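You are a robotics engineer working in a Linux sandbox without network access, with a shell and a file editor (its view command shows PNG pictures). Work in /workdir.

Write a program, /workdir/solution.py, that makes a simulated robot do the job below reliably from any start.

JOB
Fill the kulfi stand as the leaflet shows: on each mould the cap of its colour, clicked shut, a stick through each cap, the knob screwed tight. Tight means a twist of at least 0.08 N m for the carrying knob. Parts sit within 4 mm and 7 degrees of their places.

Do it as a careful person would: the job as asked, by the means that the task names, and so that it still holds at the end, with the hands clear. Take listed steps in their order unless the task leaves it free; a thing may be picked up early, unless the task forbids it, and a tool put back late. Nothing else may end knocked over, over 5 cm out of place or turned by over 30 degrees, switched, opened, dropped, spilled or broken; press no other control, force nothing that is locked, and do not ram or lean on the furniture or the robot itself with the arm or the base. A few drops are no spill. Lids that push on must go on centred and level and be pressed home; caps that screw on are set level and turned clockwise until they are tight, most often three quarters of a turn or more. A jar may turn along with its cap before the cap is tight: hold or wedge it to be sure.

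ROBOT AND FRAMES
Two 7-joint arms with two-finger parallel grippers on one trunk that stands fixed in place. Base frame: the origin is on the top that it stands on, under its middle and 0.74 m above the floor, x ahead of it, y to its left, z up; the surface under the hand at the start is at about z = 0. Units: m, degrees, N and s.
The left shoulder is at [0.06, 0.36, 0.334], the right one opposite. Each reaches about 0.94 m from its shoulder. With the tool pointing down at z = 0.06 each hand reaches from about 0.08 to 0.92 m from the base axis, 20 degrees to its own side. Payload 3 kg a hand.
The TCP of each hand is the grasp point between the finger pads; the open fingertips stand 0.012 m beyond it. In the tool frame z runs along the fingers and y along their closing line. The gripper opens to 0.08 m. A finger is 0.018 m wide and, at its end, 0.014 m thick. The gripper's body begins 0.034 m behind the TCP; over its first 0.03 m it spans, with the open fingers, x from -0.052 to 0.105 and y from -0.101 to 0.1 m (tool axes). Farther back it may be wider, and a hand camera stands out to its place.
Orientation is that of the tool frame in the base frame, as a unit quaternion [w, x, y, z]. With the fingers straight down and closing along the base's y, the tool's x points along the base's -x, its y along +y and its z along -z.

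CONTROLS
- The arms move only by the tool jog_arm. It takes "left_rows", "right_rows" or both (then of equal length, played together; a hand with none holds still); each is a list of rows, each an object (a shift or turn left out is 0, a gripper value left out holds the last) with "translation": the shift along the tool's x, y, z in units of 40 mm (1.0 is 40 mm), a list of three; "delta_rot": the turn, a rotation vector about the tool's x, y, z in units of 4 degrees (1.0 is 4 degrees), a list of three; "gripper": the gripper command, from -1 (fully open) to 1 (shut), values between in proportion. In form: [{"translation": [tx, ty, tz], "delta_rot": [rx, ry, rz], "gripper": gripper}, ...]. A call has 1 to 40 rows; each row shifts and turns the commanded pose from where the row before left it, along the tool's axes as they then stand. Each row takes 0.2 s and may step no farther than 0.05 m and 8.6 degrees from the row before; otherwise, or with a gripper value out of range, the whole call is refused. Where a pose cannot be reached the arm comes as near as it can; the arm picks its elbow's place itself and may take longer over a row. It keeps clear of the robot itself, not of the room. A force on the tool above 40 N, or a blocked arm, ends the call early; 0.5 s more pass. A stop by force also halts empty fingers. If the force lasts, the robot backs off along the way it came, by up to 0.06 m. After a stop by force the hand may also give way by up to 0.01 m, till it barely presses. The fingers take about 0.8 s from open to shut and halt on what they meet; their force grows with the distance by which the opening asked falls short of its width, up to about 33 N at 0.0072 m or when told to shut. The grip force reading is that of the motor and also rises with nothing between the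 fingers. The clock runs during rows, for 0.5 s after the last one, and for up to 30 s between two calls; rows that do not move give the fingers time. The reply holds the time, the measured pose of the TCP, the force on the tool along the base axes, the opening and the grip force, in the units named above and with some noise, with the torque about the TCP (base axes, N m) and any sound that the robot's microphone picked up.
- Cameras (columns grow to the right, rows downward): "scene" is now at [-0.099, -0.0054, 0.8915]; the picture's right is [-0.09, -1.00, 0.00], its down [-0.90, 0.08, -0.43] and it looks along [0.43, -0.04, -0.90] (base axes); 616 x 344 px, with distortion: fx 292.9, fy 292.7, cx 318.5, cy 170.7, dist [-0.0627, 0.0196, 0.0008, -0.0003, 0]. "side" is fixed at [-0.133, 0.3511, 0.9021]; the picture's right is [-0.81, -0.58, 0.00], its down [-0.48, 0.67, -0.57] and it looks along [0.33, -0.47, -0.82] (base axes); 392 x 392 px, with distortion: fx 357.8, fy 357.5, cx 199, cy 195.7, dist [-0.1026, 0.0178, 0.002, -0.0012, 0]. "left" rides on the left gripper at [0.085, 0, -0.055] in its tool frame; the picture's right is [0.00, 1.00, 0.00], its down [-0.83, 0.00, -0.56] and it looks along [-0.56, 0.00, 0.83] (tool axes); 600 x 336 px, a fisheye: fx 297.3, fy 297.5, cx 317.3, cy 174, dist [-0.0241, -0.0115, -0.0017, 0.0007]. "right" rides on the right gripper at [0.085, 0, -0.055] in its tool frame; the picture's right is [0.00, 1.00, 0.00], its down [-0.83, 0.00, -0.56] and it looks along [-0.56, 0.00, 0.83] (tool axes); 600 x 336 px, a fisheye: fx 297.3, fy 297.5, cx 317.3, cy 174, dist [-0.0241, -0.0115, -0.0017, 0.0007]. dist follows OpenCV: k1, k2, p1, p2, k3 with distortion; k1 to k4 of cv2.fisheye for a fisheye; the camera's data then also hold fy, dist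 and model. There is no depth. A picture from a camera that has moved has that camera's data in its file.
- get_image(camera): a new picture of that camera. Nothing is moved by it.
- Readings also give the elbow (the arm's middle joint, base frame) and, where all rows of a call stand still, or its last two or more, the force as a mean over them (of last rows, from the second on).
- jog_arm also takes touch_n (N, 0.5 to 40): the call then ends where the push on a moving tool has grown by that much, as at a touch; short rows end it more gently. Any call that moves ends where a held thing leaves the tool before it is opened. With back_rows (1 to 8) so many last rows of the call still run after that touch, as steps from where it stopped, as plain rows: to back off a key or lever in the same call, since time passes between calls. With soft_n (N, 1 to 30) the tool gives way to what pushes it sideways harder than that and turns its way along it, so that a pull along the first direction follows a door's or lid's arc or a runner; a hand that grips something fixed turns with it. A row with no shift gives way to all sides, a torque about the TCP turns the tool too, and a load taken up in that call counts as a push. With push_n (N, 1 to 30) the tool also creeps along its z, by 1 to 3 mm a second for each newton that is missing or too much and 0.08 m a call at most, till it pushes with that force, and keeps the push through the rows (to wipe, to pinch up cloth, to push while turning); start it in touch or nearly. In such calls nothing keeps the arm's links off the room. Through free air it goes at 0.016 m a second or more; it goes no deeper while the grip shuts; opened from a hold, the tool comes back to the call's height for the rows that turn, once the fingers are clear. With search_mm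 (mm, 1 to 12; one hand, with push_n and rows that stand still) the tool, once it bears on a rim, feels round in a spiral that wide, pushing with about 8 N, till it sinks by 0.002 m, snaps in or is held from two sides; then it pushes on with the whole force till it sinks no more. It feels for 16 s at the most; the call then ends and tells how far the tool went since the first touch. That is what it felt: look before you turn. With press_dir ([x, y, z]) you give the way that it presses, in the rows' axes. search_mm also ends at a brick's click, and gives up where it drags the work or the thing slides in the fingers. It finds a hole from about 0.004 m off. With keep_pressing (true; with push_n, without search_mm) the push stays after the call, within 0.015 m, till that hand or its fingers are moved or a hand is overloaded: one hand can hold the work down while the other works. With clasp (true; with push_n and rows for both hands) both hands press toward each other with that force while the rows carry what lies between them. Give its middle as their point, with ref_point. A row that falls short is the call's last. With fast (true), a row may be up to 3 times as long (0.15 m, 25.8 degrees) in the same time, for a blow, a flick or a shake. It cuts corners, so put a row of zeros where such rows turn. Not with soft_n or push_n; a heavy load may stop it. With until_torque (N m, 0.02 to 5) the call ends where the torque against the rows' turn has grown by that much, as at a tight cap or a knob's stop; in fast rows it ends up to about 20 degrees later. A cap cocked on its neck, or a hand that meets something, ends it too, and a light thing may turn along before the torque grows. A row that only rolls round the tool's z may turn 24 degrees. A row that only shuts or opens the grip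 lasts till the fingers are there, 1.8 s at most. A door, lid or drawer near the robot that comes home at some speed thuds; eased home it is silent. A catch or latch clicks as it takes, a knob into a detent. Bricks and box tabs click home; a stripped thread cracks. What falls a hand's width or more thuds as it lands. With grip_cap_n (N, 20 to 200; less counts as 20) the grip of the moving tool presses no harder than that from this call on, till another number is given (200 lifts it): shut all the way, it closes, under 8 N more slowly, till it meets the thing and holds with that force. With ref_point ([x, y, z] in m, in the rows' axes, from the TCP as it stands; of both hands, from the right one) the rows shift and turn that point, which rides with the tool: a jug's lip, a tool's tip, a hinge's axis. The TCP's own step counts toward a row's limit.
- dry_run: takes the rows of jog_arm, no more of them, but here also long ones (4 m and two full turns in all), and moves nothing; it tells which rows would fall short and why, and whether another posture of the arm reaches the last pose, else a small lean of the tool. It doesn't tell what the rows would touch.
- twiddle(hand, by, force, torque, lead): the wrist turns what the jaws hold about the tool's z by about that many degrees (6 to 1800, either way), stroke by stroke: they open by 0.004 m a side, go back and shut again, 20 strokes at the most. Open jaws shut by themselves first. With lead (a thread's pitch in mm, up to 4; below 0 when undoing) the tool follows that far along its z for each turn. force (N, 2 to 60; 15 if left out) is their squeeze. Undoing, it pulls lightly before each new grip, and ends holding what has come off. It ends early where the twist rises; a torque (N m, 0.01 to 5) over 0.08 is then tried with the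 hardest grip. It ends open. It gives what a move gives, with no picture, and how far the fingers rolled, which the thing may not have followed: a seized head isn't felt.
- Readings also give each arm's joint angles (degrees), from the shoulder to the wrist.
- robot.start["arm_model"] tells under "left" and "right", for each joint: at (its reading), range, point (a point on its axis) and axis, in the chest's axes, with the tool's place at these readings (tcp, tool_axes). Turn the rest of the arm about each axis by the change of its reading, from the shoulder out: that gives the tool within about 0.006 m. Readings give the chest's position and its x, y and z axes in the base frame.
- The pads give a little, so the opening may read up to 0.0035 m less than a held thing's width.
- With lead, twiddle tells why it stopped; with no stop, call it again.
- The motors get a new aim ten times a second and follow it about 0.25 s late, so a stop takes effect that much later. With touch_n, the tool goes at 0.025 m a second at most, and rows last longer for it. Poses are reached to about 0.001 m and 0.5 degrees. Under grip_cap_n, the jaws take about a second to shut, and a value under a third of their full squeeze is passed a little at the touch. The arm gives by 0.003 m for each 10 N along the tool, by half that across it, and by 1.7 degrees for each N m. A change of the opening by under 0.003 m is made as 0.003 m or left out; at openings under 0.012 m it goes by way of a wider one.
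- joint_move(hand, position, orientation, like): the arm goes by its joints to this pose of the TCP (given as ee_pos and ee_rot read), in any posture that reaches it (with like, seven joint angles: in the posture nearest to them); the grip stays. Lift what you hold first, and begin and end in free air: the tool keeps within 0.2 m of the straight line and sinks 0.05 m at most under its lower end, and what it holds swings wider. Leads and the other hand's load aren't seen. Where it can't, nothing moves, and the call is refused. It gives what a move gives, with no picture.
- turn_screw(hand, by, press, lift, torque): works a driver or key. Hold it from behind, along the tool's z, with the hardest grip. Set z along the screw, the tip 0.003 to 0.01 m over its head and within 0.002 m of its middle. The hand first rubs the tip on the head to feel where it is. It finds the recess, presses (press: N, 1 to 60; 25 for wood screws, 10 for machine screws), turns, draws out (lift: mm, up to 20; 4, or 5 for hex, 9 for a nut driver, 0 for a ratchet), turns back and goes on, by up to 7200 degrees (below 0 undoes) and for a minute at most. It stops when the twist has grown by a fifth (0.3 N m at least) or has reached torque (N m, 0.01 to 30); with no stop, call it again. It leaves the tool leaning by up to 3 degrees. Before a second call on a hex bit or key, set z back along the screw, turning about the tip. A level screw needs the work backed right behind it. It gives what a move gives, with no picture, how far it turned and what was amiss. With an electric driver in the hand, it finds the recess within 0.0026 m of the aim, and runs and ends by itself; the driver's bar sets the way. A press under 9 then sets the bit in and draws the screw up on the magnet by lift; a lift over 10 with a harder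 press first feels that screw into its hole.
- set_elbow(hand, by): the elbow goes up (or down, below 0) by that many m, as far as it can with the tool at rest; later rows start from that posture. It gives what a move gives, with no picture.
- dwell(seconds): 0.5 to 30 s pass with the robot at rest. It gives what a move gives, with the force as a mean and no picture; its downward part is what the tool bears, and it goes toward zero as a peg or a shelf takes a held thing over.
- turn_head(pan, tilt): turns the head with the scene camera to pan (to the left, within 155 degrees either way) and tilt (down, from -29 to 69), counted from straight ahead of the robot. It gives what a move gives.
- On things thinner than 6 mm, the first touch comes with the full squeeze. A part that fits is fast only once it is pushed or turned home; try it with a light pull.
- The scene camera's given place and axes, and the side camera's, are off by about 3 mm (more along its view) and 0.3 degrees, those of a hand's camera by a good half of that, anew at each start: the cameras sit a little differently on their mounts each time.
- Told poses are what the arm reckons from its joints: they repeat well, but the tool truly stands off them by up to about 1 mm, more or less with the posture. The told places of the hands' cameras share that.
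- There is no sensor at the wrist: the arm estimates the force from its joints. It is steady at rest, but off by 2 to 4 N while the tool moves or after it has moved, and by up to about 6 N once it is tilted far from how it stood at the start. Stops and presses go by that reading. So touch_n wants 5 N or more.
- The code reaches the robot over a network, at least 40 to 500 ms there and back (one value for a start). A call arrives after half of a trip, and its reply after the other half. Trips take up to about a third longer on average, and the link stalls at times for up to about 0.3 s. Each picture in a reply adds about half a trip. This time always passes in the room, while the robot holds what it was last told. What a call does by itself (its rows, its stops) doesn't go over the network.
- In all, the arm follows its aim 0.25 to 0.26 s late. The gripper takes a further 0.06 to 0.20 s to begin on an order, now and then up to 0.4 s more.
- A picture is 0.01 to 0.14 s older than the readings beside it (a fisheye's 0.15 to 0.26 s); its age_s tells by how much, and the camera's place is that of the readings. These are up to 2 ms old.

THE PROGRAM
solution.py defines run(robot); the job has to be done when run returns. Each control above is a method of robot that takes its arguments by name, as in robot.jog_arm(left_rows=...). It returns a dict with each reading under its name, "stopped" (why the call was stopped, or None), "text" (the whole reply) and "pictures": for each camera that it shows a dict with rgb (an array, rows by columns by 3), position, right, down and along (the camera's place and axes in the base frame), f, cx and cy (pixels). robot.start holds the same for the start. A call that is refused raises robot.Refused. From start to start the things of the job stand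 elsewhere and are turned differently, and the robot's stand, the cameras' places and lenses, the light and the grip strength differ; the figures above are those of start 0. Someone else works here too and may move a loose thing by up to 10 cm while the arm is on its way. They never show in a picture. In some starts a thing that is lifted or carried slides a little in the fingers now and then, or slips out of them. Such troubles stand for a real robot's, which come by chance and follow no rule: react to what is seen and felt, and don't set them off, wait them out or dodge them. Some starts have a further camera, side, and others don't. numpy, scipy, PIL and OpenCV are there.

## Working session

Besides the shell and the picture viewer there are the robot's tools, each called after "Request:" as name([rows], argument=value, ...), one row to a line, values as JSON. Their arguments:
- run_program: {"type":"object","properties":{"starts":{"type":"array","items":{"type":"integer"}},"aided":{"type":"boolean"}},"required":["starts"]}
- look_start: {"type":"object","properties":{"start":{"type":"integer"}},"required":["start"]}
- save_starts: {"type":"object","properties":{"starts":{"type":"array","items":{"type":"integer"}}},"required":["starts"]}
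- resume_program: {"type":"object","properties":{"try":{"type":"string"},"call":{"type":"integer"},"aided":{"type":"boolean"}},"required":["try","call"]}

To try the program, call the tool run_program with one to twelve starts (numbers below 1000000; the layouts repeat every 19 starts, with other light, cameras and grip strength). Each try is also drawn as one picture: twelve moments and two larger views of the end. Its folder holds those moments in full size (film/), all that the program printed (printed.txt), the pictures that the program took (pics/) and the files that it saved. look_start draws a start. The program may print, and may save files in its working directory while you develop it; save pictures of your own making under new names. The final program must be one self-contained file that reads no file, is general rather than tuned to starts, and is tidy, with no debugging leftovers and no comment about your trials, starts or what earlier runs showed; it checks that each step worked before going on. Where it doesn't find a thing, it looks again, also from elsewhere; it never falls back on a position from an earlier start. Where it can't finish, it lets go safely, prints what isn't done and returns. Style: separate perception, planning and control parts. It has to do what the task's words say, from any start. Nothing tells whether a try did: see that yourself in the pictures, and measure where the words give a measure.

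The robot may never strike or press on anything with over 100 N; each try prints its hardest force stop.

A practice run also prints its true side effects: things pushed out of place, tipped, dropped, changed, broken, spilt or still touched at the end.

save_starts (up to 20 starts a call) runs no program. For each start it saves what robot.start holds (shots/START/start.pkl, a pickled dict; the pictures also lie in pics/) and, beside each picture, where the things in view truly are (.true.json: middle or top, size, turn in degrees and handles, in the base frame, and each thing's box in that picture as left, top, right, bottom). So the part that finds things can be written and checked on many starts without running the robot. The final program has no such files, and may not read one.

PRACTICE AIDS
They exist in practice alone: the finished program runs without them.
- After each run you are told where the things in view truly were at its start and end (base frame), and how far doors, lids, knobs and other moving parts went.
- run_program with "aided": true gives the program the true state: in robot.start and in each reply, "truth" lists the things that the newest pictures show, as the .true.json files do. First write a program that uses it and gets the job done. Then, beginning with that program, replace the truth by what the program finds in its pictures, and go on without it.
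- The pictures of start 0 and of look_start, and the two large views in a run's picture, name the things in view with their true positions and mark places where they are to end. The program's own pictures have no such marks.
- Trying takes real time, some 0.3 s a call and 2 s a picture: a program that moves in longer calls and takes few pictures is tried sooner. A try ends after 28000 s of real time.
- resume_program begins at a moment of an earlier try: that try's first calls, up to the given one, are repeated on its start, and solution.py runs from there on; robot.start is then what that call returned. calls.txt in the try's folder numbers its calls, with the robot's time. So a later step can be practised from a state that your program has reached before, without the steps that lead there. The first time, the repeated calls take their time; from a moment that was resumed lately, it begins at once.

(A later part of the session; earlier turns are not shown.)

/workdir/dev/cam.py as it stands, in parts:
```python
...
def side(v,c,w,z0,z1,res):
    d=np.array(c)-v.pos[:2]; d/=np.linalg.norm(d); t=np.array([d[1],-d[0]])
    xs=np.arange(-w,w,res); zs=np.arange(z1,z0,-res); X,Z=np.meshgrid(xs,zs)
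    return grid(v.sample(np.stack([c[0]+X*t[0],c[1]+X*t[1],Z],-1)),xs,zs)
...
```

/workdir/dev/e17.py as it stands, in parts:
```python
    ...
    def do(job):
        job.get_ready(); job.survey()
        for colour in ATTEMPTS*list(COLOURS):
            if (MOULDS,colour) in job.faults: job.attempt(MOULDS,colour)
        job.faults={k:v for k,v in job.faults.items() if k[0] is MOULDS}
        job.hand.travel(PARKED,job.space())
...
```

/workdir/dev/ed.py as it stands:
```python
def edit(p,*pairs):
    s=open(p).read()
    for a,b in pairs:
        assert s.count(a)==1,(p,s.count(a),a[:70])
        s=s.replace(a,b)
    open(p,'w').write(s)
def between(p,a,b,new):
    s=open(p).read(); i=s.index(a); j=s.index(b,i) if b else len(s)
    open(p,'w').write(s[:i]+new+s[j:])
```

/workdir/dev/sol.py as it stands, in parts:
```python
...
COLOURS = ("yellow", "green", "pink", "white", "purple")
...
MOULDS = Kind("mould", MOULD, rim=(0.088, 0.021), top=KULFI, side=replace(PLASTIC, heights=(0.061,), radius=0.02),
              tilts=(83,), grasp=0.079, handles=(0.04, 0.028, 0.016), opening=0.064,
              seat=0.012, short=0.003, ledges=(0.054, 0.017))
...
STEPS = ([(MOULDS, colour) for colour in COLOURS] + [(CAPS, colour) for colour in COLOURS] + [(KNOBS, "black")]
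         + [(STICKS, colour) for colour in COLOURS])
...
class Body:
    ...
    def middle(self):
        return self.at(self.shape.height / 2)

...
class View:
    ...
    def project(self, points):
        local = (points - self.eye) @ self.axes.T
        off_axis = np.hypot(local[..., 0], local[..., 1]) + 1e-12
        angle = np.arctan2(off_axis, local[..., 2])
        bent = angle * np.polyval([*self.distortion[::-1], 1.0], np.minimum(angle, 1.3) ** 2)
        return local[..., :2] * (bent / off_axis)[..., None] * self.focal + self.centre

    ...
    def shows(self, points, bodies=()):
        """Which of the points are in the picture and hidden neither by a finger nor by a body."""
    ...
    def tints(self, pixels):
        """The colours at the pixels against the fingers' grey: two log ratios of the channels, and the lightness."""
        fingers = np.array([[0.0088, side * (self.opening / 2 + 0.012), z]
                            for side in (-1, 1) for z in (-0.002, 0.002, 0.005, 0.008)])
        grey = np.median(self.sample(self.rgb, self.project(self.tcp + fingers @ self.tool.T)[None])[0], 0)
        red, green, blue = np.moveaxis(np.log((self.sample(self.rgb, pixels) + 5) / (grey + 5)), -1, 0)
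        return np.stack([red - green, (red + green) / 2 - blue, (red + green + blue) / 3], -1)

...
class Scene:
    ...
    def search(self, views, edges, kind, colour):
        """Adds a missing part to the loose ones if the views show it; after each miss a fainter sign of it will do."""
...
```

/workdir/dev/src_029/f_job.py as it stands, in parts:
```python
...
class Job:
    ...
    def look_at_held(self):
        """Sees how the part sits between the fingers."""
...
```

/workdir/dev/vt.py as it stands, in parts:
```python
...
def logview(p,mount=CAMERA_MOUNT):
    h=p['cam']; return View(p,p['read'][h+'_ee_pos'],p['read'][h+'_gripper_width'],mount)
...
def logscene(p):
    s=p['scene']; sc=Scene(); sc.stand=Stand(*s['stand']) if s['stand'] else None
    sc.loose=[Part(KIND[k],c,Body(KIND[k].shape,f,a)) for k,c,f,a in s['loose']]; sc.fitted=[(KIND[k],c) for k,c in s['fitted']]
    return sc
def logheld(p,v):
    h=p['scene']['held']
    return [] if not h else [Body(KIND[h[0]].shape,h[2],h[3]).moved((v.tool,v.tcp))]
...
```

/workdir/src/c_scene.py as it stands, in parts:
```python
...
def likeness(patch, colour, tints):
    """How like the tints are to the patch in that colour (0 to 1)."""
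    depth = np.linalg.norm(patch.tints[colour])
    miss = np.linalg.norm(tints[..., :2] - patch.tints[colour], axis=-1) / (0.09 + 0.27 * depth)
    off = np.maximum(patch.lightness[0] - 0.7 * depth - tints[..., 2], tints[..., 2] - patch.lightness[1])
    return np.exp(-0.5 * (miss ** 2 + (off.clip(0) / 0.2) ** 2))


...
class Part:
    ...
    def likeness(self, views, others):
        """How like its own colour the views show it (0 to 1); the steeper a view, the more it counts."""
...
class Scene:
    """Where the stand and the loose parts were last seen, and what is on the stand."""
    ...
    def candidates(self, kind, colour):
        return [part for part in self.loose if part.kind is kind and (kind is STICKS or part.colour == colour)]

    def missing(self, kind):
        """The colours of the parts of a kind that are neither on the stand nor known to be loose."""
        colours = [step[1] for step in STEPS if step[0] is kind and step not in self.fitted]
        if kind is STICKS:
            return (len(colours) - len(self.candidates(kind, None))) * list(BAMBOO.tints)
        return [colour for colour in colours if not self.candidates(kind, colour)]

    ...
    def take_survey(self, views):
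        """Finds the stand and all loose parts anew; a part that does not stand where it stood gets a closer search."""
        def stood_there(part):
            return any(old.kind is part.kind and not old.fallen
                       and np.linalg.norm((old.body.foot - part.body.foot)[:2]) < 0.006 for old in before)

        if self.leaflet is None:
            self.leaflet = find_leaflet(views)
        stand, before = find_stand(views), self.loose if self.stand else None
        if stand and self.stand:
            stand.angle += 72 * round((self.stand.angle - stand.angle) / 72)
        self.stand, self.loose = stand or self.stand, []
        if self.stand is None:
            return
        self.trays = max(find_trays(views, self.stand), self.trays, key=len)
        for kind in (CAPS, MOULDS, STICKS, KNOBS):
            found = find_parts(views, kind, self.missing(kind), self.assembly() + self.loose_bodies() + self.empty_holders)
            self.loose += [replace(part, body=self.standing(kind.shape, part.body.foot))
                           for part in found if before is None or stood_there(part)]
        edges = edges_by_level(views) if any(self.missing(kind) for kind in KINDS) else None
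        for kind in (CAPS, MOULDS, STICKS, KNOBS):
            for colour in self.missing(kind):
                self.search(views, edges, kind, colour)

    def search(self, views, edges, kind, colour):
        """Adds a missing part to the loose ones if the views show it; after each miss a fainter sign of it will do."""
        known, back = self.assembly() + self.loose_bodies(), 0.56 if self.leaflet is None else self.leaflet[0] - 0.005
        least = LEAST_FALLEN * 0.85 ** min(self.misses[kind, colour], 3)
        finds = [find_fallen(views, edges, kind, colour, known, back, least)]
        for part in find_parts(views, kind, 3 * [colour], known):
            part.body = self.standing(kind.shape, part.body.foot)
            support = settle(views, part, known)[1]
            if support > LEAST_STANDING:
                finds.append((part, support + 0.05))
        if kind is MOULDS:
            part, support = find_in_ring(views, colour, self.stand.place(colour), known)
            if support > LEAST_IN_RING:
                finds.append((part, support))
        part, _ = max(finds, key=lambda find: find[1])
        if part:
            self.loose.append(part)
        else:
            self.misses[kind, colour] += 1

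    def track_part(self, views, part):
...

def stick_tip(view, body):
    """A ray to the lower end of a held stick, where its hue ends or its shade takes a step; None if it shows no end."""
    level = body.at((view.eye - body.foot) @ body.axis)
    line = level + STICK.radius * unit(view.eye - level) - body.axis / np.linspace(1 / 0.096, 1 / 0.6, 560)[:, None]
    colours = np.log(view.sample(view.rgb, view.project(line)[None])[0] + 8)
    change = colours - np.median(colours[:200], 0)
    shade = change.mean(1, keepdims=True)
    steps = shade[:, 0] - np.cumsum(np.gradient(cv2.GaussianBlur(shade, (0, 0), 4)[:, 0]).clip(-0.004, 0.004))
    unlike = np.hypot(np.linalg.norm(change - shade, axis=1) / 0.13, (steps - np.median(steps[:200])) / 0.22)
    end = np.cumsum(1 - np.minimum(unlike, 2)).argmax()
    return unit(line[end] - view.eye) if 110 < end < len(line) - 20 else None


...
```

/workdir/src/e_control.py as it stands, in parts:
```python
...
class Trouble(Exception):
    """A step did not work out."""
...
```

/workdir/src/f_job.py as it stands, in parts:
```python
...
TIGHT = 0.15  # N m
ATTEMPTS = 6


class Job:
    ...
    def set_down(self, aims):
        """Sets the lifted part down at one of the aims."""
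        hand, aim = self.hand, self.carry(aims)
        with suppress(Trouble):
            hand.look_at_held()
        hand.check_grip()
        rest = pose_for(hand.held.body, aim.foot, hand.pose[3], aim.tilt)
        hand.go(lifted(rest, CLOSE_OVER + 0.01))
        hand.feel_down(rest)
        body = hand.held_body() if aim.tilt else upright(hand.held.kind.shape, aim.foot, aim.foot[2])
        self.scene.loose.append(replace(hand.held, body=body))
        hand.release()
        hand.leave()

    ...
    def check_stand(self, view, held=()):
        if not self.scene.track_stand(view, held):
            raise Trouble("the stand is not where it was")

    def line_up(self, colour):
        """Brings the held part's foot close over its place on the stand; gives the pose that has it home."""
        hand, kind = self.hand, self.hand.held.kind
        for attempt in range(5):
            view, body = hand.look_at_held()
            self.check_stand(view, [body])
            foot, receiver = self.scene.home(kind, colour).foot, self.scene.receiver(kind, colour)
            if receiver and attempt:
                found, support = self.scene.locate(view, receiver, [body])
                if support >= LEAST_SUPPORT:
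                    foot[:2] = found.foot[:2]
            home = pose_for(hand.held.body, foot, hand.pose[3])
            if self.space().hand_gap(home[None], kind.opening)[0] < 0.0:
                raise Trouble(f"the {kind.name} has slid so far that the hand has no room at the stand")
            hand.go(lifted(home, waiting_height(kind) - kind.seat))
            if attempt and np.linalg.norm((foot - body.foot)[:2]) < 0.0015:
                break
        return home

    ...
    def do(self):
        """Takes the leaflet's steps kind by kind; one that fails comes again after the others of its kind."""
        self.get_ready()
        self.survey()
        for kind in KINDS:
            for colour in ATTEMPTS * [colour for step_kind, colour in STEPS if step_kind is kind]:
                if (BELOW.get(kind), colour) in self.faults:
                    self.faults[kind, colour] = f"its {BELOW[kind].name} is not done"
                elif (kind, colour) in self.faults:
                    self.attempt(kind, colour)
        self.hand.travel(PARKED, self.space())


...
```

```bash
cd /workdir; cat dev/pp.py dev/pic.py; sed -n 20,80p dev/vt.py; for r in 136 145 146 131; do echo "--- $r"; grep -h "survey:\|^== \|truth: [a-z]* mould\|DROP\|!! t" runs/046_start$r/trace.txt | sed 's/Stand.*angle=[^ ]* //; s/[a-z]*-cap\[[^]]*\]//g; s/bamboo-stick\[[^]]*\]//g; s/black-knob\[[^]]*\]//; s/  */ /g; s/-mould//g' | grep -v "tilt [0-3] " | cut -c1-170 | awk '!s[$0]++' | head -42; done
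```

```text
# usage: pp.py run first last [x0 y0 x1 y1 zoom]
import sys,glob
from PIL import Image, ImageDraw
run=sys.argv[1]; a,b=int(sys.argv[2]),int(sys.argv[3])
box=tuple(map(int,sys.argv[4:8])) if len(sys.argv)>4 else (0,0,600,336); z=float(sys.argv[8]) if len(sys.argv)>8 else 1
fs=[]
for i in range(a,b+1): fs+=sorted(glob.glob(f'runs/{run}/pics/{i:03d}_*.png'))
w,h=int((box[2]-box[0])*z),int((box[3]-box[1])*z); c=max(1,1800//w)
W=Image.new('RGB',(w*min(c,len(fs)),h*((len(fs)+c-1)//c)))
for k,f in enumerate(fs):
    im=Image.open(f).convert('RGB').crop(box).resize((w,h),Image.BICUBIC); ImageDraw.Draw(im).text((5,5),f.split('/')[-1],fill='yellow'); W.paste(im,(w*(k%c),h*(k//c)))
W.save('dev/a.png'); print([f.split('/')[-1] for f in fs])
from vt import *
# usage: pic.py run:index ... ; draws the scene as believed
ims=[]
K={'mould':MOULD,'cap':CAP,'knob':KNOB,'stick':STICK}
for a in sys.argv[1:]:
    run,i=a.split(':'); L=pickle.load(open(f'runs/{run}/log.pkl','rb')); p=L[int(i)]; v=logview(p,p['mount']); sc=p['scene']; pts=[]
    for k,c,f,ax in sc['loose']: pts.append(Body(K[k],f,ax).contour(v.eye,0.006)[0])
    pts=[np.vstack(pts)] if pts else []
    if sc['stand']: pts.append(np.vstack([b.contour(v.eye,0.008)[0] for b in Stand(*sc['stand']).bodies()]))
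    ims.append(draw(v,pts,780,a+' '+p['tag'],full=True))
tile(ims,cols=2)
    z=size/max(hi-lo); im=(255*(v.rgb[lo[1]:hi[1],lo[0]:hi[0]]/255)**gamma).astype(np.uint8); im=cv2.resize(im,None,fx=z,fy=z,interpolation=cv2.INTER_CUBIC)
    for u,c in zip(uv,[(255,0,0),(0,255,255),(255,0,255),(0,255,0),(255,128,0)]*20):
        for q in (u-lo+0.5)*z-0.5: cv2.circle(im,(int(round(q[0])),int(round(q[1]))),1,c,-1)
    im=np.ascontiguousarray(im[::-1,::-1]); cv2.putText(im,label,(3,14),0,0.45,(255,255,0),1); return im
def logview(p,mount=CAMERA_MOUNT):
    h=p['cam']; return View(p,p['read'][h+'_ee_pos'],p['read'][h+'_gripper_width'],mount)
def startview(S,h,mount=CAMERA_MOUNT): return View(S['pictures'][h],S[h+'_ee_pos'],0.08,mount)
KIND={k.name:k for k in (MOULDS,CAPS,KNOBS,STICKS)}
def logscene(p):
    s=p['scene']; sc=Scene(); sc.stand=Stand(*s['stand']) if s['stand'] else None
    sc.loose=[Part(KIND[k],c,Body(KIND[k].shape,f,a)) for k,c,f,a in s['loose']]; sc.fitted=[(KIND[k],c) for k,c in s['fitted']]
    return sc
def logheld(p,v):
    h=p['scene']['held']
    return [] if not h else [Body(KIND[h[0]].shape,h[2],h[3]).moved((v.tool,v.tcp))]
def plot(curves,label='',lo=-1,hi=1,size=(400,200),marks=()):
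    im=np.full((size[1],size[0],3),255,np.uint8); Y=lambda y:(hi-np.clip(y,lo,hi))/(hi-lo)*(size[1]-1)
    cv2.line(im,(0,int(Y(0))),(size[0],int(Y(0))),(200,200,200)); cv2.rectangle(im,(0,0),(size[0]-1,size[1]-1),(150,150,150))
    for c,col in zip(curves,[(255,0,0),(200,170,0),(0,0,0),(0,0,255),(0,160,0)]):
        cv2.polylines(im,[np.c_[np.linspace(0,size[0]-1,len(c)),Y(c)].astype(np.int32)],False,col)
    for m in marks: x=int(m/len(curves[0])*size[0]); cv2.line(im,(x,0),(x,size[1]),(0,200,0))
    cv2.putText(im,label,(3,12),0,0.4,(0,0,160),1); return im
def picview(run,name,opening=0.0045,mount=CAMERA_MOUNT):
    p=json.load(open(f'/workdir/runs/{run}/pics/{name}.json')); p['rgb']=cv2.imread(f'/workdir/runs/{run}/pics/{name}.png')[...,::-1]
    tool=np.array([p['right'],p['down'],p['along']]).T@CAMERA_AXES
    return View(p,np.array(p['position'])-tool@CAMERA_MOUNT,opening,mount)
def mounts(run):
    out={}
    for h in HANDS:
        f=sorted(glob.glob(f'/workdir/runs/{run}/pics/*_{h}.png'))[1].split('/')[-1][:-4]
        out[h]=find_mount(picview(run,f,0.0799))[0]
    return out
--- 136
 survey: white[0.424 0.134] yellow[0.286 0.136] pink[0.358 0.21 ] green[0.418 0.304] purple[0.288 0.252] 
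== yellow
DROP yellow from [ 0.288 0.136 0.225 15.061 -0. ]
!! the mould is not between the fingers
 survey: pink[0.358 0.21 ] white[0.424 0.134] green[0.42 0.304] purple[0.288 0.252] yellow[0.286 0.136]
== green
DROP green from [ 0.418 0.304 0.228 -164.939 -0.129]
 truth: pista mould [0.419, 0.304, 0.048] -> [0.361, 0.313, 0.021] tilt 83 yaw -131.0
 survey: white[0.424 0.134] yellow[0.286 0.136] pink[0.358 0.21 ] purple[0.286 0.252] green[0.396 0.29 ]T83B150
== pink
DROP pink from [ 0.36 0.21 0.253 165.053 -0.084]
 truth: rose mould [0.359, 0.211, 0.048] -> [0.411, 0.225, 0.021] tilt 83 yaw -80.0
 survey: yellow[0.286 0.136] white[0.424 0.134] purple[0.288 0.252] green[0.396 0.29 ]T83B150 pink[0.368 0.22 ]T80B9
== white
DROP white from [ 0.431 0.072 0.264 -134.822 0.062]
 truth: malai mould [0.425, 0.135, 0.048] -> [0.415, 0.044, 0.035] tilt 55 yaw -19.0
 survey: yellow[0.286 0.136] purple[0.288 0.252] green[0.399 0.295]T83B154 pink[0.366 0.218]T85B9 white[ 0.452 -0.005]T19B-146
== purple
DROP purple from [ 0.288 0.25 0.163 14.818 0.341]
 survey: yellow[0.286 0.136] green[0.395 0.289]T82B149 pink[0.367 0.219]T82B10 purple[0.288 0.252]
 truth: pista mould [0.361, 0.313, 0.021] -> [0.334, 0.134, 0.258] tilt 82 yaw -113.0
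 truth: pista mould [0.334, 0.134, 0.258] -> [0.333, 0.129, 0.021] tilt 83 yaw -168.0
!! there is no way to take the green mould
 survey: pink[0.414 0.314] purple[0.288 0.252] green[0.375 0.13 ]T83B-179
!! the mould is not to be seen
 survey: purple[0.288 0.252] green[0.375 0.124]T83B177 white[ 0.453 -0.003]T23B-147
!! there is no way to take the white mould
 survey: 
 survey: white[0.418 0.083]T86B-96
--- 145
 survey: white[0.464 0.254] pink[0.378 0.336] yellow[0.302 0.266] green[0.442 0.426] purple[0.32 0.472] 
== yellow
DROP yellow from [ 0.296 0.192 0.263 45.178 0.106]
!! the mould is not between the fingers
 truth: mango mould [0.303, 0.265, 0.048] -> [0.296, 0.171, 0.042] tilt 35 yaw -90.0
 survey: pink[0.378 0.334] white[0.464 0.256] green[0.444 0.426] purple[0.322 0.472] 
== green
DROP green from [ 0.405 0.27 0.263 -165.053 -0.015]
 truth: pista mould [0.443, 0.425, 0.048] -> [0.415, 0.212, 0.028] tilt 72 yaw -127.0
 survey: white[0.462 0.256] pink[0.378 0.334] purple[0.32 0.472] 
== pink
DROP pink from [ 0.377 0.335 0.102 164.94 -0.099]
 survey: white[0.464 0.254] purple[0.32 0.472] pink[0.374 0.334]
== white
DROP white from [ 0.463 0.255 0.139 -119.899 0.256]
 survey: pink[0.376 0.332] purple[0.32 0.472] green[0.411 0.252]T73B-83
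== purple
DROP purple from [ 0.316 0.375 0.262 85.004 -26.026]
 truth: jamun mould [0.321, 0.473, 0.048] -> [0.319, 0.322, 0.021] tilt 83 yaw 11.0
 survey: pink[0.374 0.334] green[0.462 0.258]
!! the mould is not to be seen
 survey: white[0.464 0.258] pink[0.374 0.334] green[0.409 0.252]T72B-82 purple[0.311 0.363]T83B-80
 truth: mango mould [0.296, 0.171, 0.042] -> [0.249, 0.178, 0.017] tilt 83 yaw 87.0
 survey: yellow[0.29 0.19]T83B-161
 truth: mango mould [0.249, 0.178, 0.017] -> [0.405, 0.265, 0.254] tilt 76 yaw 46.0
 truth: mango mould [0.405, 0.265, 0.254] -> [0.404, 0.266, 0.021] tilt 83 yaw 66.0
--- 146
 survey: white[0.412 0.264] yellow[0.292 0.272] pink[0.364 0.346] purple[0.32 0.41] green[0.424 0.44 ] 
== yellow
DROP yellow from [ 0.293 0.272 0.14 34.913 -0.109]
!! the mould is not between the fingers
 survey: pink[0.364 0.346] white[0.414 0.264] purple[0.32 0.41] green[0.424 0.44 ] yellow[0.294 0.274]
== green
DROP green from [ 0.416 0.258 0.264 -134.85 -14.127]
 survey: pink[0.362 0.346] yellow[0.294 0.274] purple[0.32 0.408] green[0.418 0.268] 
== pink
DROP pink from [ 0.365 0.345 0.187 165.068 -0.084]
 truth: pista mould [0.413, 0.264, 0.083] -> [0.458, 0.175, 0.023] tilt 93 yaw -157.0
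 truth: rose mould [0.364, 0.347, 0.048] -> [0.353, 0.308, 0.021] tilt 83 yaw 5.0
 truth: malai mould [0.413, 0.264, 0.048] -> [0.436, 0.206, 0.026] tilt 94 yaw -150.0
 survey: yellow[0.294 0.274] purple[0.32 0.41] pink[0.346 0.349]T82B-83 white[0.411 0.24 ]T91B-55
== white
 truth: pista mould [0.458, 0.175, 0.023] -> [0.521, 0.277, 0.258] tilt 93 yaw -110.0
 truth: malai mould [0.436, 0.206, 0.026] -> [0.482, 0.277, 0.262] tilt 94 yaw -95.0
 truth: pista mould [0.521, 0.277, 0.258] -> [0.515, 0.277, 0.028] tilt 80 yaw -54.0
 truth: malai mould [0.482, 0.277, 0.262] -> [0.481, 0.277, 0.023] tilt 81 yaw -80.0
!! the fingers met something beside the white mould
 truth: pista mould [0.361, -0.001, 0.37] -> [0.516, 0.277, 0.028] tilt 80 yaw -54.0
 truth: malai mould [0.361, -0.001, 0.335] -> [0.482, 0.276, 0.023] tilt 81 yaw -79.0
 survey: yellow[0.294 0.274] purple[0.32 0.408] green[0.477 0.279]T85B-2 pink[0.346 0.35 ]T84B-83 white[0.533 0.012]T80B157
== purple
DROP purple from [ 0.321 0.409 0.211 125.078 -13.918]
!! the right hand fell short of its aim
 truth: jamun mould [0.321, 0.409, 0.048] -> [0.271, 0.385, 0.021] tilt 83 yaw 120.0
 survey: yellow[0.294 0.274] pink[0.345 0.349]T83B-83 white[0.437 0.276]T83B0 purple[0.305 0.405]T81B-151
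!! the mould is not to be seen
 survey: pink[0.345 0.349]T82B-83 white[0.438 0.277]T81B-0 purple[0.305 0.405]T80B-151
 truth: pista mould [0.516, 0.277, 0.028] -> [0.417, 0.275, 0.258] tilt 84 yaw -68.0
 truth: malai mould [0.482, 0.276, 0.023] -> [0.382, 0.276, 0.255] tilt 85 yaw -86.0
 truth: pista mould [0.417, 0.275, 0.258] -> [0.416, 0.275, 0.025] tilt 82 yaw -63.0
 truth: malai mould [0.382, 0.276, 0.255] -> [0.381, 0.276, 0.021] tilt 83 yaw -84.0
 truth: pista mould [0.416, 0.275, 0.025] -> [0.483, 0.355, 0.021] tilt 83 yaw 125.0
 survey: green[0.472 0.313]T82B78
 truth: pista mould [0.483, 0.355, 0.021] -> [0.383, 0.276, 0.25] tilt 81 yaw 59.0
 truth: pista mould [0.383, 0.276, 0.25] -> [0.384, 0.278, 0.021] tilt 83 yaw 66.0
!! there is no way to carry the mould
 survey: green[0.472 0.276] 
--- 131
 survey: white[0.4 0.184] yellow[0.298 0.218] pink[0.372 0.29 ] purple[0.246 0.352] green[0.434 0.38 ] 
== yellow
DROP yellow from [ 0.294 0.124 0.264 -14.947 0.242]
!! the mould is not between the fingers
 truth: mango mould [0.3, 0.218, 0.048] -> [0.325, 0.194, 0.025] tilt 90 yaw -23.0
 survey: pink[0.372 0.29 ] white[0.4 0.184] green[0.436 0.38 ] purple[0.246 0.352] yellow[0.307 0.155]T86B66
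== green
DROP green from [ 0.415 0.304 0.263 45.028 -0.212]
 survey: white[0.398 0.184] pink[0.37 0.29] purple[0.246 0.352] yellow[0.307 0.157]T80B66 green[0.414 0.304]
== pink
DROP pink from [ 0.373 0.29 0.12 -164.826 -0.341]
 truth: rose mould [0.373, 0.29, 0.048] -> [0.339, 0.343, 0.021] tilt 83 yaw -136.0
 survey: white[0.4 0.184] green[0.412 0.304] purple[0.246 0.352] yellow[0.307 0.156]T83B66 pink[0.358 0.305]T83B121
== white
DROP white from [ 0.399 0.186 0.166 -164.826 0.03 ]
 survey: green[0.414 0.302] purple[0.246 0.352] yellow[0.307 0.155]T86B66 pink[0.398 0.184]
== purple
DROP purple from [ 0.246 0.352 0.191 174.936 -14.143]
 truth: rose mould [0.339, 0.343, 0.021] -> [0.402, 0.365, 0.021] tilt 83 yaw 150.0
 truth: jamun mould [0.247, 0.351, 0.048] -> [0.297, 0.378, 0.021] tilt 83 yaw 139.0
 survey: white[0.398 0.184] green[0.414 0.302] yellow[0.307 0.157]T80B66 purple[0.262 0.35 ]T85B39
 truth: mango mould [0.325, 0.194, 0.025] -> [0.274, 0.212, 0.259] tilt 83 yaw -38.0
 truth: mango mould [0.274, 0.212, 0.259] -> [0.274, 0.214, 0.021] tilt 83 yaw -38.0
!! the mould is not to be seen
 survey: white[0.398 0.186] pink[0.402 0.323]T81B95 purple[0.261 0.35 ]T85B38
```

```bash
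cd /workdir; cat > dev/t90.py <<'EOF'
import glob,re
n=0;runs=0
for f in sorted(glob.glob('/workdir/runs/*/trace.txt')):
    L=open(f).read().split('\n'); tag=''; k=0
    for i,l in enumerate(L):
        if l.startswith('== '): tag=l[3:]
        if 'left the tool' in l and re.match(r'\d+ t',l):
            prev=[x for x in L[max(0,i-8):i] if re.match(r'\d+ t',x)][-1]
            P=lambda x:re.search(r'\[([^\]]*)\]',x)[1]
            row=re.search(r'in row (\d+)',l)
            print(f.split('/')[-2],tag,l.split()[0],re.search(r'rows=(\d+)',l) and re.search(r'rows=(\d+)',l)[1],'row',row and row[1],'from',P(prev),'to',P(l))
EOF
python3 dev/t90.py | sed 's/  */ /g' | cut -c1-130; ls runs/*/trace.txt | wc -l
```

```text
015_start5 pink-mould 96 6 row 5 from 0.3713 0.2828 0.0831 to 0.3711 0.2827 0.2242
021_start2 purple-cap 402 20 row 20 from 0.2658 -0.4599 0.1998 to 0.4096 0.1278 0.2 
021_start6 yellow-mould 37 6 row 4 from 0.3029 0.2148 0.0831 to 0.3031 0.214 0.1863
026_start19 white-mould 135 4 row 4 from 0.3978 -0.0472 0.2641 to 0.3984 -0.0463 0.1761
026_start19 yellow-stick 494 6 row 5 from 0.4251 -0.2908 0.1354 to 0.4247 -0.2907 0.283 
026_start34 pink-stick 484 6 row 4 from 0.4621 -0.3605 0.1352 to 0.4615 -0.3605 0.2304
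026_start36 pink-mould 108 6 row 4 from 0.3736 0.29 0.0827 to 0.3737 0.29 0.1844
026_start36 pink-mould 206 6 row 4 from 0.3743 0.292 0.0828 to 0.3741 0.2916 0.1926
029_start19 yellow-mould 50 8 row 1 from 0.2767 -0.0715 0.1425 to 0.2769 -0.0713 0.1413
029_start19 purple-mould 175 7 row 5 from 0.1635 0.2015 0.0807 to 0.1631 0.2015 0.2022
029_start40 purple-mould 164 6 row 6 from 0.2174 0.2903 0.0825 to 0.2167 0.2899 0.2634
029_start45 yellow-mould 42 6 row 5 from 0.2805 0.3234 0.0836 to 0.2808 0.3222 0.2081
029_start46 green-stick 417 6 row 4 from 0.4469 -0.3004 0.1348 to 0.4466 -0.3002 0.2517
030_start31 green-mould 45 6 row 4 from 0.4419 0.4248 0.083 to 0.4412 0.425 0.1856
035_start62 green-mould 73 6 row 4 from 0.4329 0.3759 0.0834 to 0.4325 0.3771 0.1856
035_start62 green-mould 196 6 row 4 from 0.4317 0.3759 0.0849 to 0.4321 0.3757 0.1858
036_start100 white-mould 182 6 row 5 from 0.4748 0.1785 0.0834 to 0.4743 0.178 0.2148
036_start105 yellow-mould 80 6 row 4 from 0.2527 0.3155 0.0833 to 0.2533 0.3151 0.1854
036_start106 green-mould 134 6 row 4 from 0.4428 0.3748 0.0829 to 0.4426 0.3751 0.1853
036_start107 yellow-stick 526 6 row 4 from 0.4223 -0.1423 0.1347 to 0.4221 -0.143 0.2375
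037_start100 green-mould 120 6 row 4 from 0.4326 0.3751 0.0831 to 0.4326 0.3758 0.2006
038_start117 purple-mould 155 6 row 4 from 0.288 0.2521 0.0829 to 0.2884 0.2516 0.1861
175Traceback (most recent call last):
  File "/workdir/dev/t90.py", line 8, in <module>
    prev=[x for x in L[max(0,i-8):i] if re.match(r'\d+ t',x)][-1]
         ~~~~~~~~~~~~~~~~~~~~~~~~~~~~~~~~~~~~~~~~~~~~~~~~~~~~^^^^
IndexError: list index out of range
```

```bash
cd /workdir; cat dev/t86.py; cat src/b_vision.py | sed -n 1,277p | grep -n "def tints" -A14; grep -n "def shows" -A16 src/b_vision.py
```

```text
from vt import *
from t3 import arms_of, space_of, truth_scene
def sample(s,rng,kind=MOULDS):
    sc=truth_scene(s); steps=[i for i,st in enumerate(STEPS) if st[0] is kind]; k=rng.choice(steps)
    for kd,c in STEPS[:k]:
        p=sc.candidates(kd,c)[0]; sc.take_up(p); sc.fitted.append((kd,c))
    part=sc.candidates(*STEPS[k])[0]; sc.take_up(part); start=part.body.foot[:2]; home=sc.stand.place(STEPS[k][1])
    for _ in range(500):
        at=start+(home-start)*(rng.random() if rng.random()<0.25 else 0)+rng.normal(0,0.055,2)
        b=resting(kind.shape,rng.choice(kind.tilts),rng.uniform(0,360)); b.foot=b.foot+np.r_[at,floor_at(at,sc.trays)-TRAY_FLOOR]
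        pts=b.at(np.linspace(0,kind.shape.height,8)[:,None]); r=kind.shape.radius*0.85
        d=np.linalg.norm(pts[:,:2]-sc.stand.centre,axis=1).min()-DISC.radius-r
        if d<-0.03: continue
        if d<0: b.foot=b.foot+np.r_[-d*unit(b.middle[:2]-sc.stand.centre),0]
        over=b.at(np.linspace(0,kind.shape.height,8)[:,None])[:,0].max()+r-sc.leaflet[0]
        if over>0.03: continue
        if over>0: b.foot=b.foot-[over,0,0]
        pts=b.at(np.linspace(0,kind.shape.height,8)[:,None])
        if Space(sc.assembly()+sc.loose_bodies()+sc.empty_holders).column_gap(pts*[1,1,0]).min()<r-0.003: continue
        part=Part(kind,part.colour,b); sc.loose.append(part); return sc,part,STEPS[k]
def best(part,sp,heights,turns,pitches):
    return max(sp.hand_gap(grasp_poses(part.body,h,part.body.bearing+np.add.outer(turns,[-5,0,5]).ravel(),p,sp.trays),part.kind.opening).max() for h in heights for p in pitches)
if __name__=='__main__':
    rng=np.random.default_rng(0); R=[]
    for n in range(300):
        s=n%19; sc,part,_=sample(s,rng)
        sp=Space(sc.assembly()+[b for p in sc.loose if p.kind is STICKS for b in p.bodies()],sc.trays,sc.leaflet)
        H=MOULDS.handles; row=[best(part,sp,H,[0],OFFER_PITCHES)]
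        if row[0]<0.004:
            row+=[best(part,sp,H,[-15,15],OFFER_PITCHES),best(part,sp,H,[-30,30],OFFER_PITCHES),best(part,sp,H+(0.06,0.079),[0,180],PITCHES),best(part,sp,H+(0.06,0.079),[-15,15,165,195],PITCHES),best(part,sp,H+(0.06,0.079),[-30,30,150,210],PITCHES)]
            top=[sp.hand_gap(np.array([[*part.body.at(h)[:2],part.body.at(h)[2]+0.018+0.012,y,p] for y in range(0,360,15) for p in (0,-14,14,-26,26)]),0.0).max() for h in (0.02,0.045,0.07)]
            row.append(max(top))
            print(s,(part.body.middle[:2]-sc.stand.centre).round(3),round(sc.leaflet[0]-part.body.middle[0],3),round(part.body.bearing),(np.array(row)*1000).round(),flush=True)
        R.append(row+[1]*(7-len(row)))
    R=np.array(R)>=0.004
    print('now',R[:,0].mean(),'skew15',R[:,:2].any(1).mean(),'skew30',R[:,:3].any(1).mean(),'any',R[:,[0,3]].any(1).mean(),'any+15',R[:,[0,1,3,4]].any(1).mean(),'any+30',R[:,:6].any(1).mean(),'drag',R[:,[0,6]].any(1).mean())
179:    def tints(self, pixels):
180-        """The colours at the pixels against the fingers' grey: two log ratios of the channels, and the lightness."""
181-        fingers = np.array([[0.0088, side * (self.opening / 2 + 0.012), z]
182-                            for side in (-1, 1) for z in (-0.002, 0.002, 0.005, 0.008)])
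183-        grey = np.median(self.sample(self.rgb, self.project(self.tcp + fingers @ self.tool.T)[None])[0], 0)
184-        red, green, blue = np.moveaxis(np.log((self.sample(self.rgb, pixels) + 5) / (grey + 5)), -1, 0)
185-        return np.stack([red - green, (red + green) / 2 - blue, (red + green + blue) / 3], -1)
186-
187-    def edges_across(self, pixels, normals, reach, keep=6):
188-        """The offsets (px) along each normal at which an edge crosses it, and how clear each is (0 to 1)."""
189-        offsets = np.arange(-reach - 1, reach + 1.01, 0.5)
190-        along = normals[:, ::-1] * [1, -1]
191-        line = pixels[:, None] + offsets[:, None] * normals[:, None]
192-        gx, gy = (sum(self.sample(g, line + k * along[:, None]) for k in (-1, 0, 1)) / 3 for g in self.gradient)
193-        across = np.linalg.norm(gx * normals[:, None, :1] + gy * normals[:, None, 1:], axis=2)
160:    def shows(self, points, bodies=()):
161-        """Which of the points are in the picture and hidden neither by a finger nor by a body."""
162-        column, row = np.round(self.project(points)).astype(int).T
163-        seen = self.free[np.clip(row, 0, self.free.shape[0] - 1), np.clip(column, 0, self.free.shape[1] - 1)]
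164-        towards = unit(self.eye - points)
165-        for body in bodies:
166-            reach = np.hypot(body.shape.height / 2, body.shape.radius)
167-            middle = body.middle - points
168-            along = (middle * towards).sum(1)
169-            near = seen & (along > -reach) & (np.linalg.norm(np.cross(middle, towards), axis=1) < reach)
170-            if near.any():
171-                steps = np.maximum(along[near, None] + np.arange(-reach, reach, 0.0012), 0.0)
172-                seen[near] = ~body.contains(points[near, None] + steps[..., None] * towards[near, None]).any(1)
173-        return seen
174-
175-    def sample(self, image, pixels):
176-        pixels = pixels.astype(np.float32)
```

```bash
cd /workdir; python3 - <<'EOF'
import sys; sys.path.insert(0,'dev')
from ed import *
edit('src/c_scene.py',
('''            for colour in self.missing(kind):
                self.search(views, edges, kind, colour)

    def search(self, views, edges, kind, colour):
        """Adds a missing part to the loose ones if the views show it; after each miss a fainter sign of it will do."""
''','''            while self.missing(kind):
                finds = [self.search(views, edges, kind, colour) for colour in dict.fromkeys(self.missing(kind))]
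                surest, _ = max(finds, key=lambda find: find[1])
                if surest is None:
                    break
                self.loose.append(surest)
            self.misses.update((kind, colour) for colour in self.missing(kind))

    def search(self, views, edges, kind, colour):
        """A missing part and how well the views bear it out, or None and 0; after each miss a fainter sign will do."""
'''),
('''        part, _ = max(finds, key=lambda find: find[1])
        if part:
            self.loose.append(part)
        else:
            self.misses[kind, colour] += 1
''','''        return max(finds, key=lambda find: find[1])
'''))
edit('src/f_job.py',
('ATTEMPTS = 6\n','ROUNDS, TRIES_IN_A_ROW = 3, 3\n'),
('''one that fails comes again after the others of its kind."""''','''one that keeps failing comes again after the others of its kind."""'''),
('''            for colour in ATTEMPTS * [colour for step_kind, colour in STEPS if step_kind is kind]:
''','''            colours = [colour for step_kind, colour in STEPS if step_kind is kind for _ in range(TRIES_IN_A_ROW)]
            for colour in ROUNDS * colours:
'''))
edit('dev/e17.py',('ATTEMPTS*list(COLOURS)','ROUNDS*[c for c in COLOURS for _ in range(TRIES_IN_A_ROW)]'))
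EOF
cat > dev/t91.py <<'EOF'
# colour of the held mould's band
from vt import *
rows=[]
for d in sorted(glob.glob('runs/0[34]*/log.pkl')):
    try: L=pickle.load(open(d,'rb'))
    except Exception: continue
    for i,p in enumerate(L):
        h=p.get('scene',{}).get('held')
        if not h or h[0]!='mould' or 'look_at_held' not in p['tag'] or abs(h[3][2])<0.6: continue
        v=logview(p,p['mount']); b=logheld(p,v)[0]
        if abs(v.opening-0.0413)>0.003: continue
        ring=b.ring(0.061,0.02); pts=ring[np.argsort(np.linalg.norm(ring-v.eye,axis=1))[:5]]
        t=np.median(v.tints(v.project(pts)[None])[0],0)
        lk=[float(likeness(MOULDS.side,c,t)) for c in COLOURS]
        rows.append((d.split('/')[1],i,h[1],t,lk,v.shows(pts).sum()))
pickle.dump(rows,open('dev/band.pkl','wb'))
for c in COLOURS:
    R=[r for r in rows if r[2]==c]; T=np.array([r[3] for r in R]); print(c,len(R),'mean',T.mean(0).round(2),'sd',T.std(0).round(2),'min',T.min(0).round(2),'max',T.max(0).round(2))
for r in rows:
    own=r[4][COLOURS.index(r[2])]; other=max(x for c,x in zip(COLOURS,r[4]) if c!=r[2])
    if other>0.5*own: print(r[0],r[1],r[2],r[3].round(2),np.round(r[4],2),r[5])
EOF
export OMP_NUM_THREADS=1 OPENBLAS_NUM_THREADS=1; ls runs/*/log.pkl | wc -l; timeout 570 python3 dev/t91.py | head -60
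```

```text
78
yellow 52 mean [ 0.24  1.56 -0.7 ] sd [0.01 0.11 0.1 ] min [ 0.18  1.29 -0.89] max [ 0.27  1.82 -0.45]
green 54 mean [-0.5   0.33 -0.77] sd [0.11 0.06 0.17] min [-0.6   0.07 -0.93] max [0.02 0.43 0.  ]
pink 45 mean [ 0.57  0.1  -0.32] sd [0.02 0.01 0.07] min [ 0.53  0.06 -0.51] max [ 0.63  0.13 -0.18]
white 46 mean [ 0.    0.06 -0.  ] sd [0.11 0.05 0.17] min [-0.5   0.02 -0.79] max [0.05 0.32 0.18]
purple 34 mean [ 0.44 -0.41 -0.77] sd [0.04 0.03 0.11] min [ 0.37 -0.48 -0.92] max [ 0.51 -0.34 -0.49]
046_start132 59 green [0.02 0.07 0.  ] [0.02 0.06 0.08 0.98 0.04] 5
046_start132 60 green [ 0.02  0.07 -0.07] [0.02 0.07 0.08 0.98 0.04] 5
046_start132 121 white [-0.5   0.3  -0.71] [0.02 0.99 0.   0.   0.  ] 5
046_start132 122 white [-0.48  0.32 -0.79] [0.03 0.99 0.   0.   0.  ] 5
```

```bash
cd /workdir; python3 - <<'EOF'
import sys; sys.path.insert(0,'dev')
from ed import *
edit('src/c_scene.py',
('''def stick_tip(view, body):
''','''def band_colour(view, body, expected):
    """The colour of the band round a held mould; in doubt, the expected one."""
    band = body.ring(*MOULDS.side.heights, MOULDS.side.radius)
    near_side = band[np.argsort(np.linalg.norm(band - view.eye, axis=1))[:5]]
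    tints = np.median(view.tints(view.project(near_side)[None])[0], 0)
    return max(COLOURS, key=lambda colour: likeness(MOULDS.side, colour, tints) + 0.5 * (colour == expected))


def stick_tip(view, body):
'''))
edit('src/f_job.py',
('''            view, body = hand.look_at_held()
            self.check_stand(view, [body])
''','''            view, body = hand.look_at_held()
            if kind is MOULDS and band_colour(view, body, colour) != colour:
                raise Trouble("the mould in the hand has another colour")
            self.check_stand(view, [body])
'''))
EOF
cat > dev/t92.py <<'EOF'
# replays the surveys of a logged run; prints the moulds found and the truth
from vt import *
run=sys.argv[1]; L=pickle.load(open(f'runs/{run}/log.pkl','rb')); N=dict(mango='yellow',pista='green',rose='pink',malai='white',jamun='purple')
groups=[];cur=[]
for i,p in enumerate(L):
    if 'survey' in p['tag'].split()[-1].split('<')[0]: cur.append(i)
    elif cur: groups.append(cur); cur=[]
if cur: groups.append(cur)
groups=[g[j:j+6] for g in groups for j in range(0,len(g),6)]
first=Scene(); first.take_survey([logview(L[i],L[i]['mount']) for i in groups[0]])
for k in map(int,sys.argv[2:]):
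    g=groups[k]; sc=logscene(L[g[0]]); sc.trays,sc.leaflet=first.trays,first.leaflet; t=time.time()
    sc.take_survey([logview(L[i],L[i]['mount']) for i in g]); T={}
    for p in L[:g[-1]+1]:
        for x in p['read'].get('truth',[]):
            if x['name'].split()[0] in N: T[N[x['name'].split()[0]]]=x
    print(run,k,f'{time.time()-t:.0f}s')
    for c in COLOURS:
        if (MOULDS,c) in sc.fitted: continue
        q=sc.candidates(MOULDS,c); print('  ',c,'true',T[c]['centre'],T[c]['tilt'],'found',q and (q[0].body.middle.round(3),round(q[0].body.tilt)))
EOF
export OMP_NUM_THREADS=1 OPENBLAS_NUM_THREADS=1; (timeout 560 python3 dev/t92.py 046_start132 4 5; timeout 300 python3 dev/t92.py 046_start131 4) > dev/o1.txt 2>&1 & (timeout 560 python3 dev/t92.py 046_start145 4 5;  timeout 300 python3 dev/t92.py 046_start136 5 6) > dev/o2.txt 2>&1; wait; cat dev/o1.txt dev/o2.txt
```

```text
046_start132 4 74s
   yellow true [0.34, 0.184, 0.021] 83 found (array([0.339, 0.182, 0.02 ]), 84)
   green true [0.454, 0.072, 0.026] 76 found (array([0.454, 0.069, 0.015]), 75)
   pink true [0.389, 0.078, 0.026] 76 found (array([0.389, 0.076, 0.025]), 75)
   white true [0.462, 0.109, 0.048] 0 found (array([0.462, 0.106, 0.048]), 0)
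   purple true [0.118, 0.176, 0.044] 0 found (array([0.118, 0.174, 0.044]), 0)
046_start132 5 92s
   yellow true [0.34, 0.184, 0.021] 83 found (array([0.338, 0.184, 0.02 ]), 81)
   green true [0.454, 0.072, 0.026] 76 found (array([0.451, 0.07 , 0.022]), 76)
   pink true [0.389, 0.078, 0.026] 76 found []
   white true [0.462, 0.109, 0.048] 0 found (array([0.462, 0.106, 0.048]), 0)
   purple true [-0.004, 0.063, 0.017] 83 found []
046_start131 4 50s
   yellow true [0.325, 0.194, 0.025] 90 found (array([0.325, 0.195, 0.021]), 86)
   green true [0.414, 0.303, 0.048] 0 found (array([0.414, 0.302, 0.048]), 0)
   pink true [0.339, 0.343, 0.021] 83 found (array([0.336, 0.343, 0.02 ]), 84)
   white true [0.4, 0.185, 0.048] 0 found (array([0.398, 0.184, 0.048]), 0)
   purple true [0.247, 0.351, 0.048] 0 found (array([0.246, 0.352, 0.048]), 0)
046_start145 4 29s
   yellow true [0.296, 0.171, 0.042] 35 found []
   green true [0.415, 0.212, 0.028] 72 found []
   pink true [0.375, 0.333, 0.048] 0 found (array([0.376, 0.332, 0.048]), 0)
   white true [0.463, 0.258, 0.048] 0 found []
   purple true [0.321, 0.473, 0.048] 0 found (array([0.32 , 0.472, 0.048]), 0)
046_start145 5 54s
   yellow true [0.296, 0.171, 0.042] 35 found []
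   green true [0.415, 0.212, 0.028] 72 found []
   pink true [0.375, 0.333, 0.048] 0 found (array([0.374, 0.334, 0.048]), 0)
   white true [0.463, 0.258, 0.048] 0 found (array([0.462, 0.258, 0.048]), 0)
   purple true [0.319, 0.322, 0.021] 83 found []
046_start136 5 72s
   yellow true [0.288, 0.137, 0.048] 0 found (array([0.286, 0.136, 0.048]), 0)
   green true [0.361, 0.313, 0.021] 83 found (array([0.358, 0.312, 0.021]), 82)
   pink true [0.411, 0.225, 0.021] 83 found (array([0.41 , 0.226, 0.02 ]), 82)
   white true [0.415, 0.044, 0.035] 55 found []
   purple true [0.288, 0.252, 0.048] 0 found (array([0.288, 0.252, 0.048]), 0)
046_start136 6 28s
   green true [0.333, 0.129, 0.021] 83 found (array([0.331, 0.129, 0.02 ]), 83)
   pink true [0.416, 0.314, 0.048] 0 found (array([0.414, 0.314, 0.048]), 0)
   white true [0.415, 0.044, 0.034] 55 found []
   purple true [0.288, 0.252, 0.048] 0 found (array([0.288, 0.252, 0.048]), 0)
```

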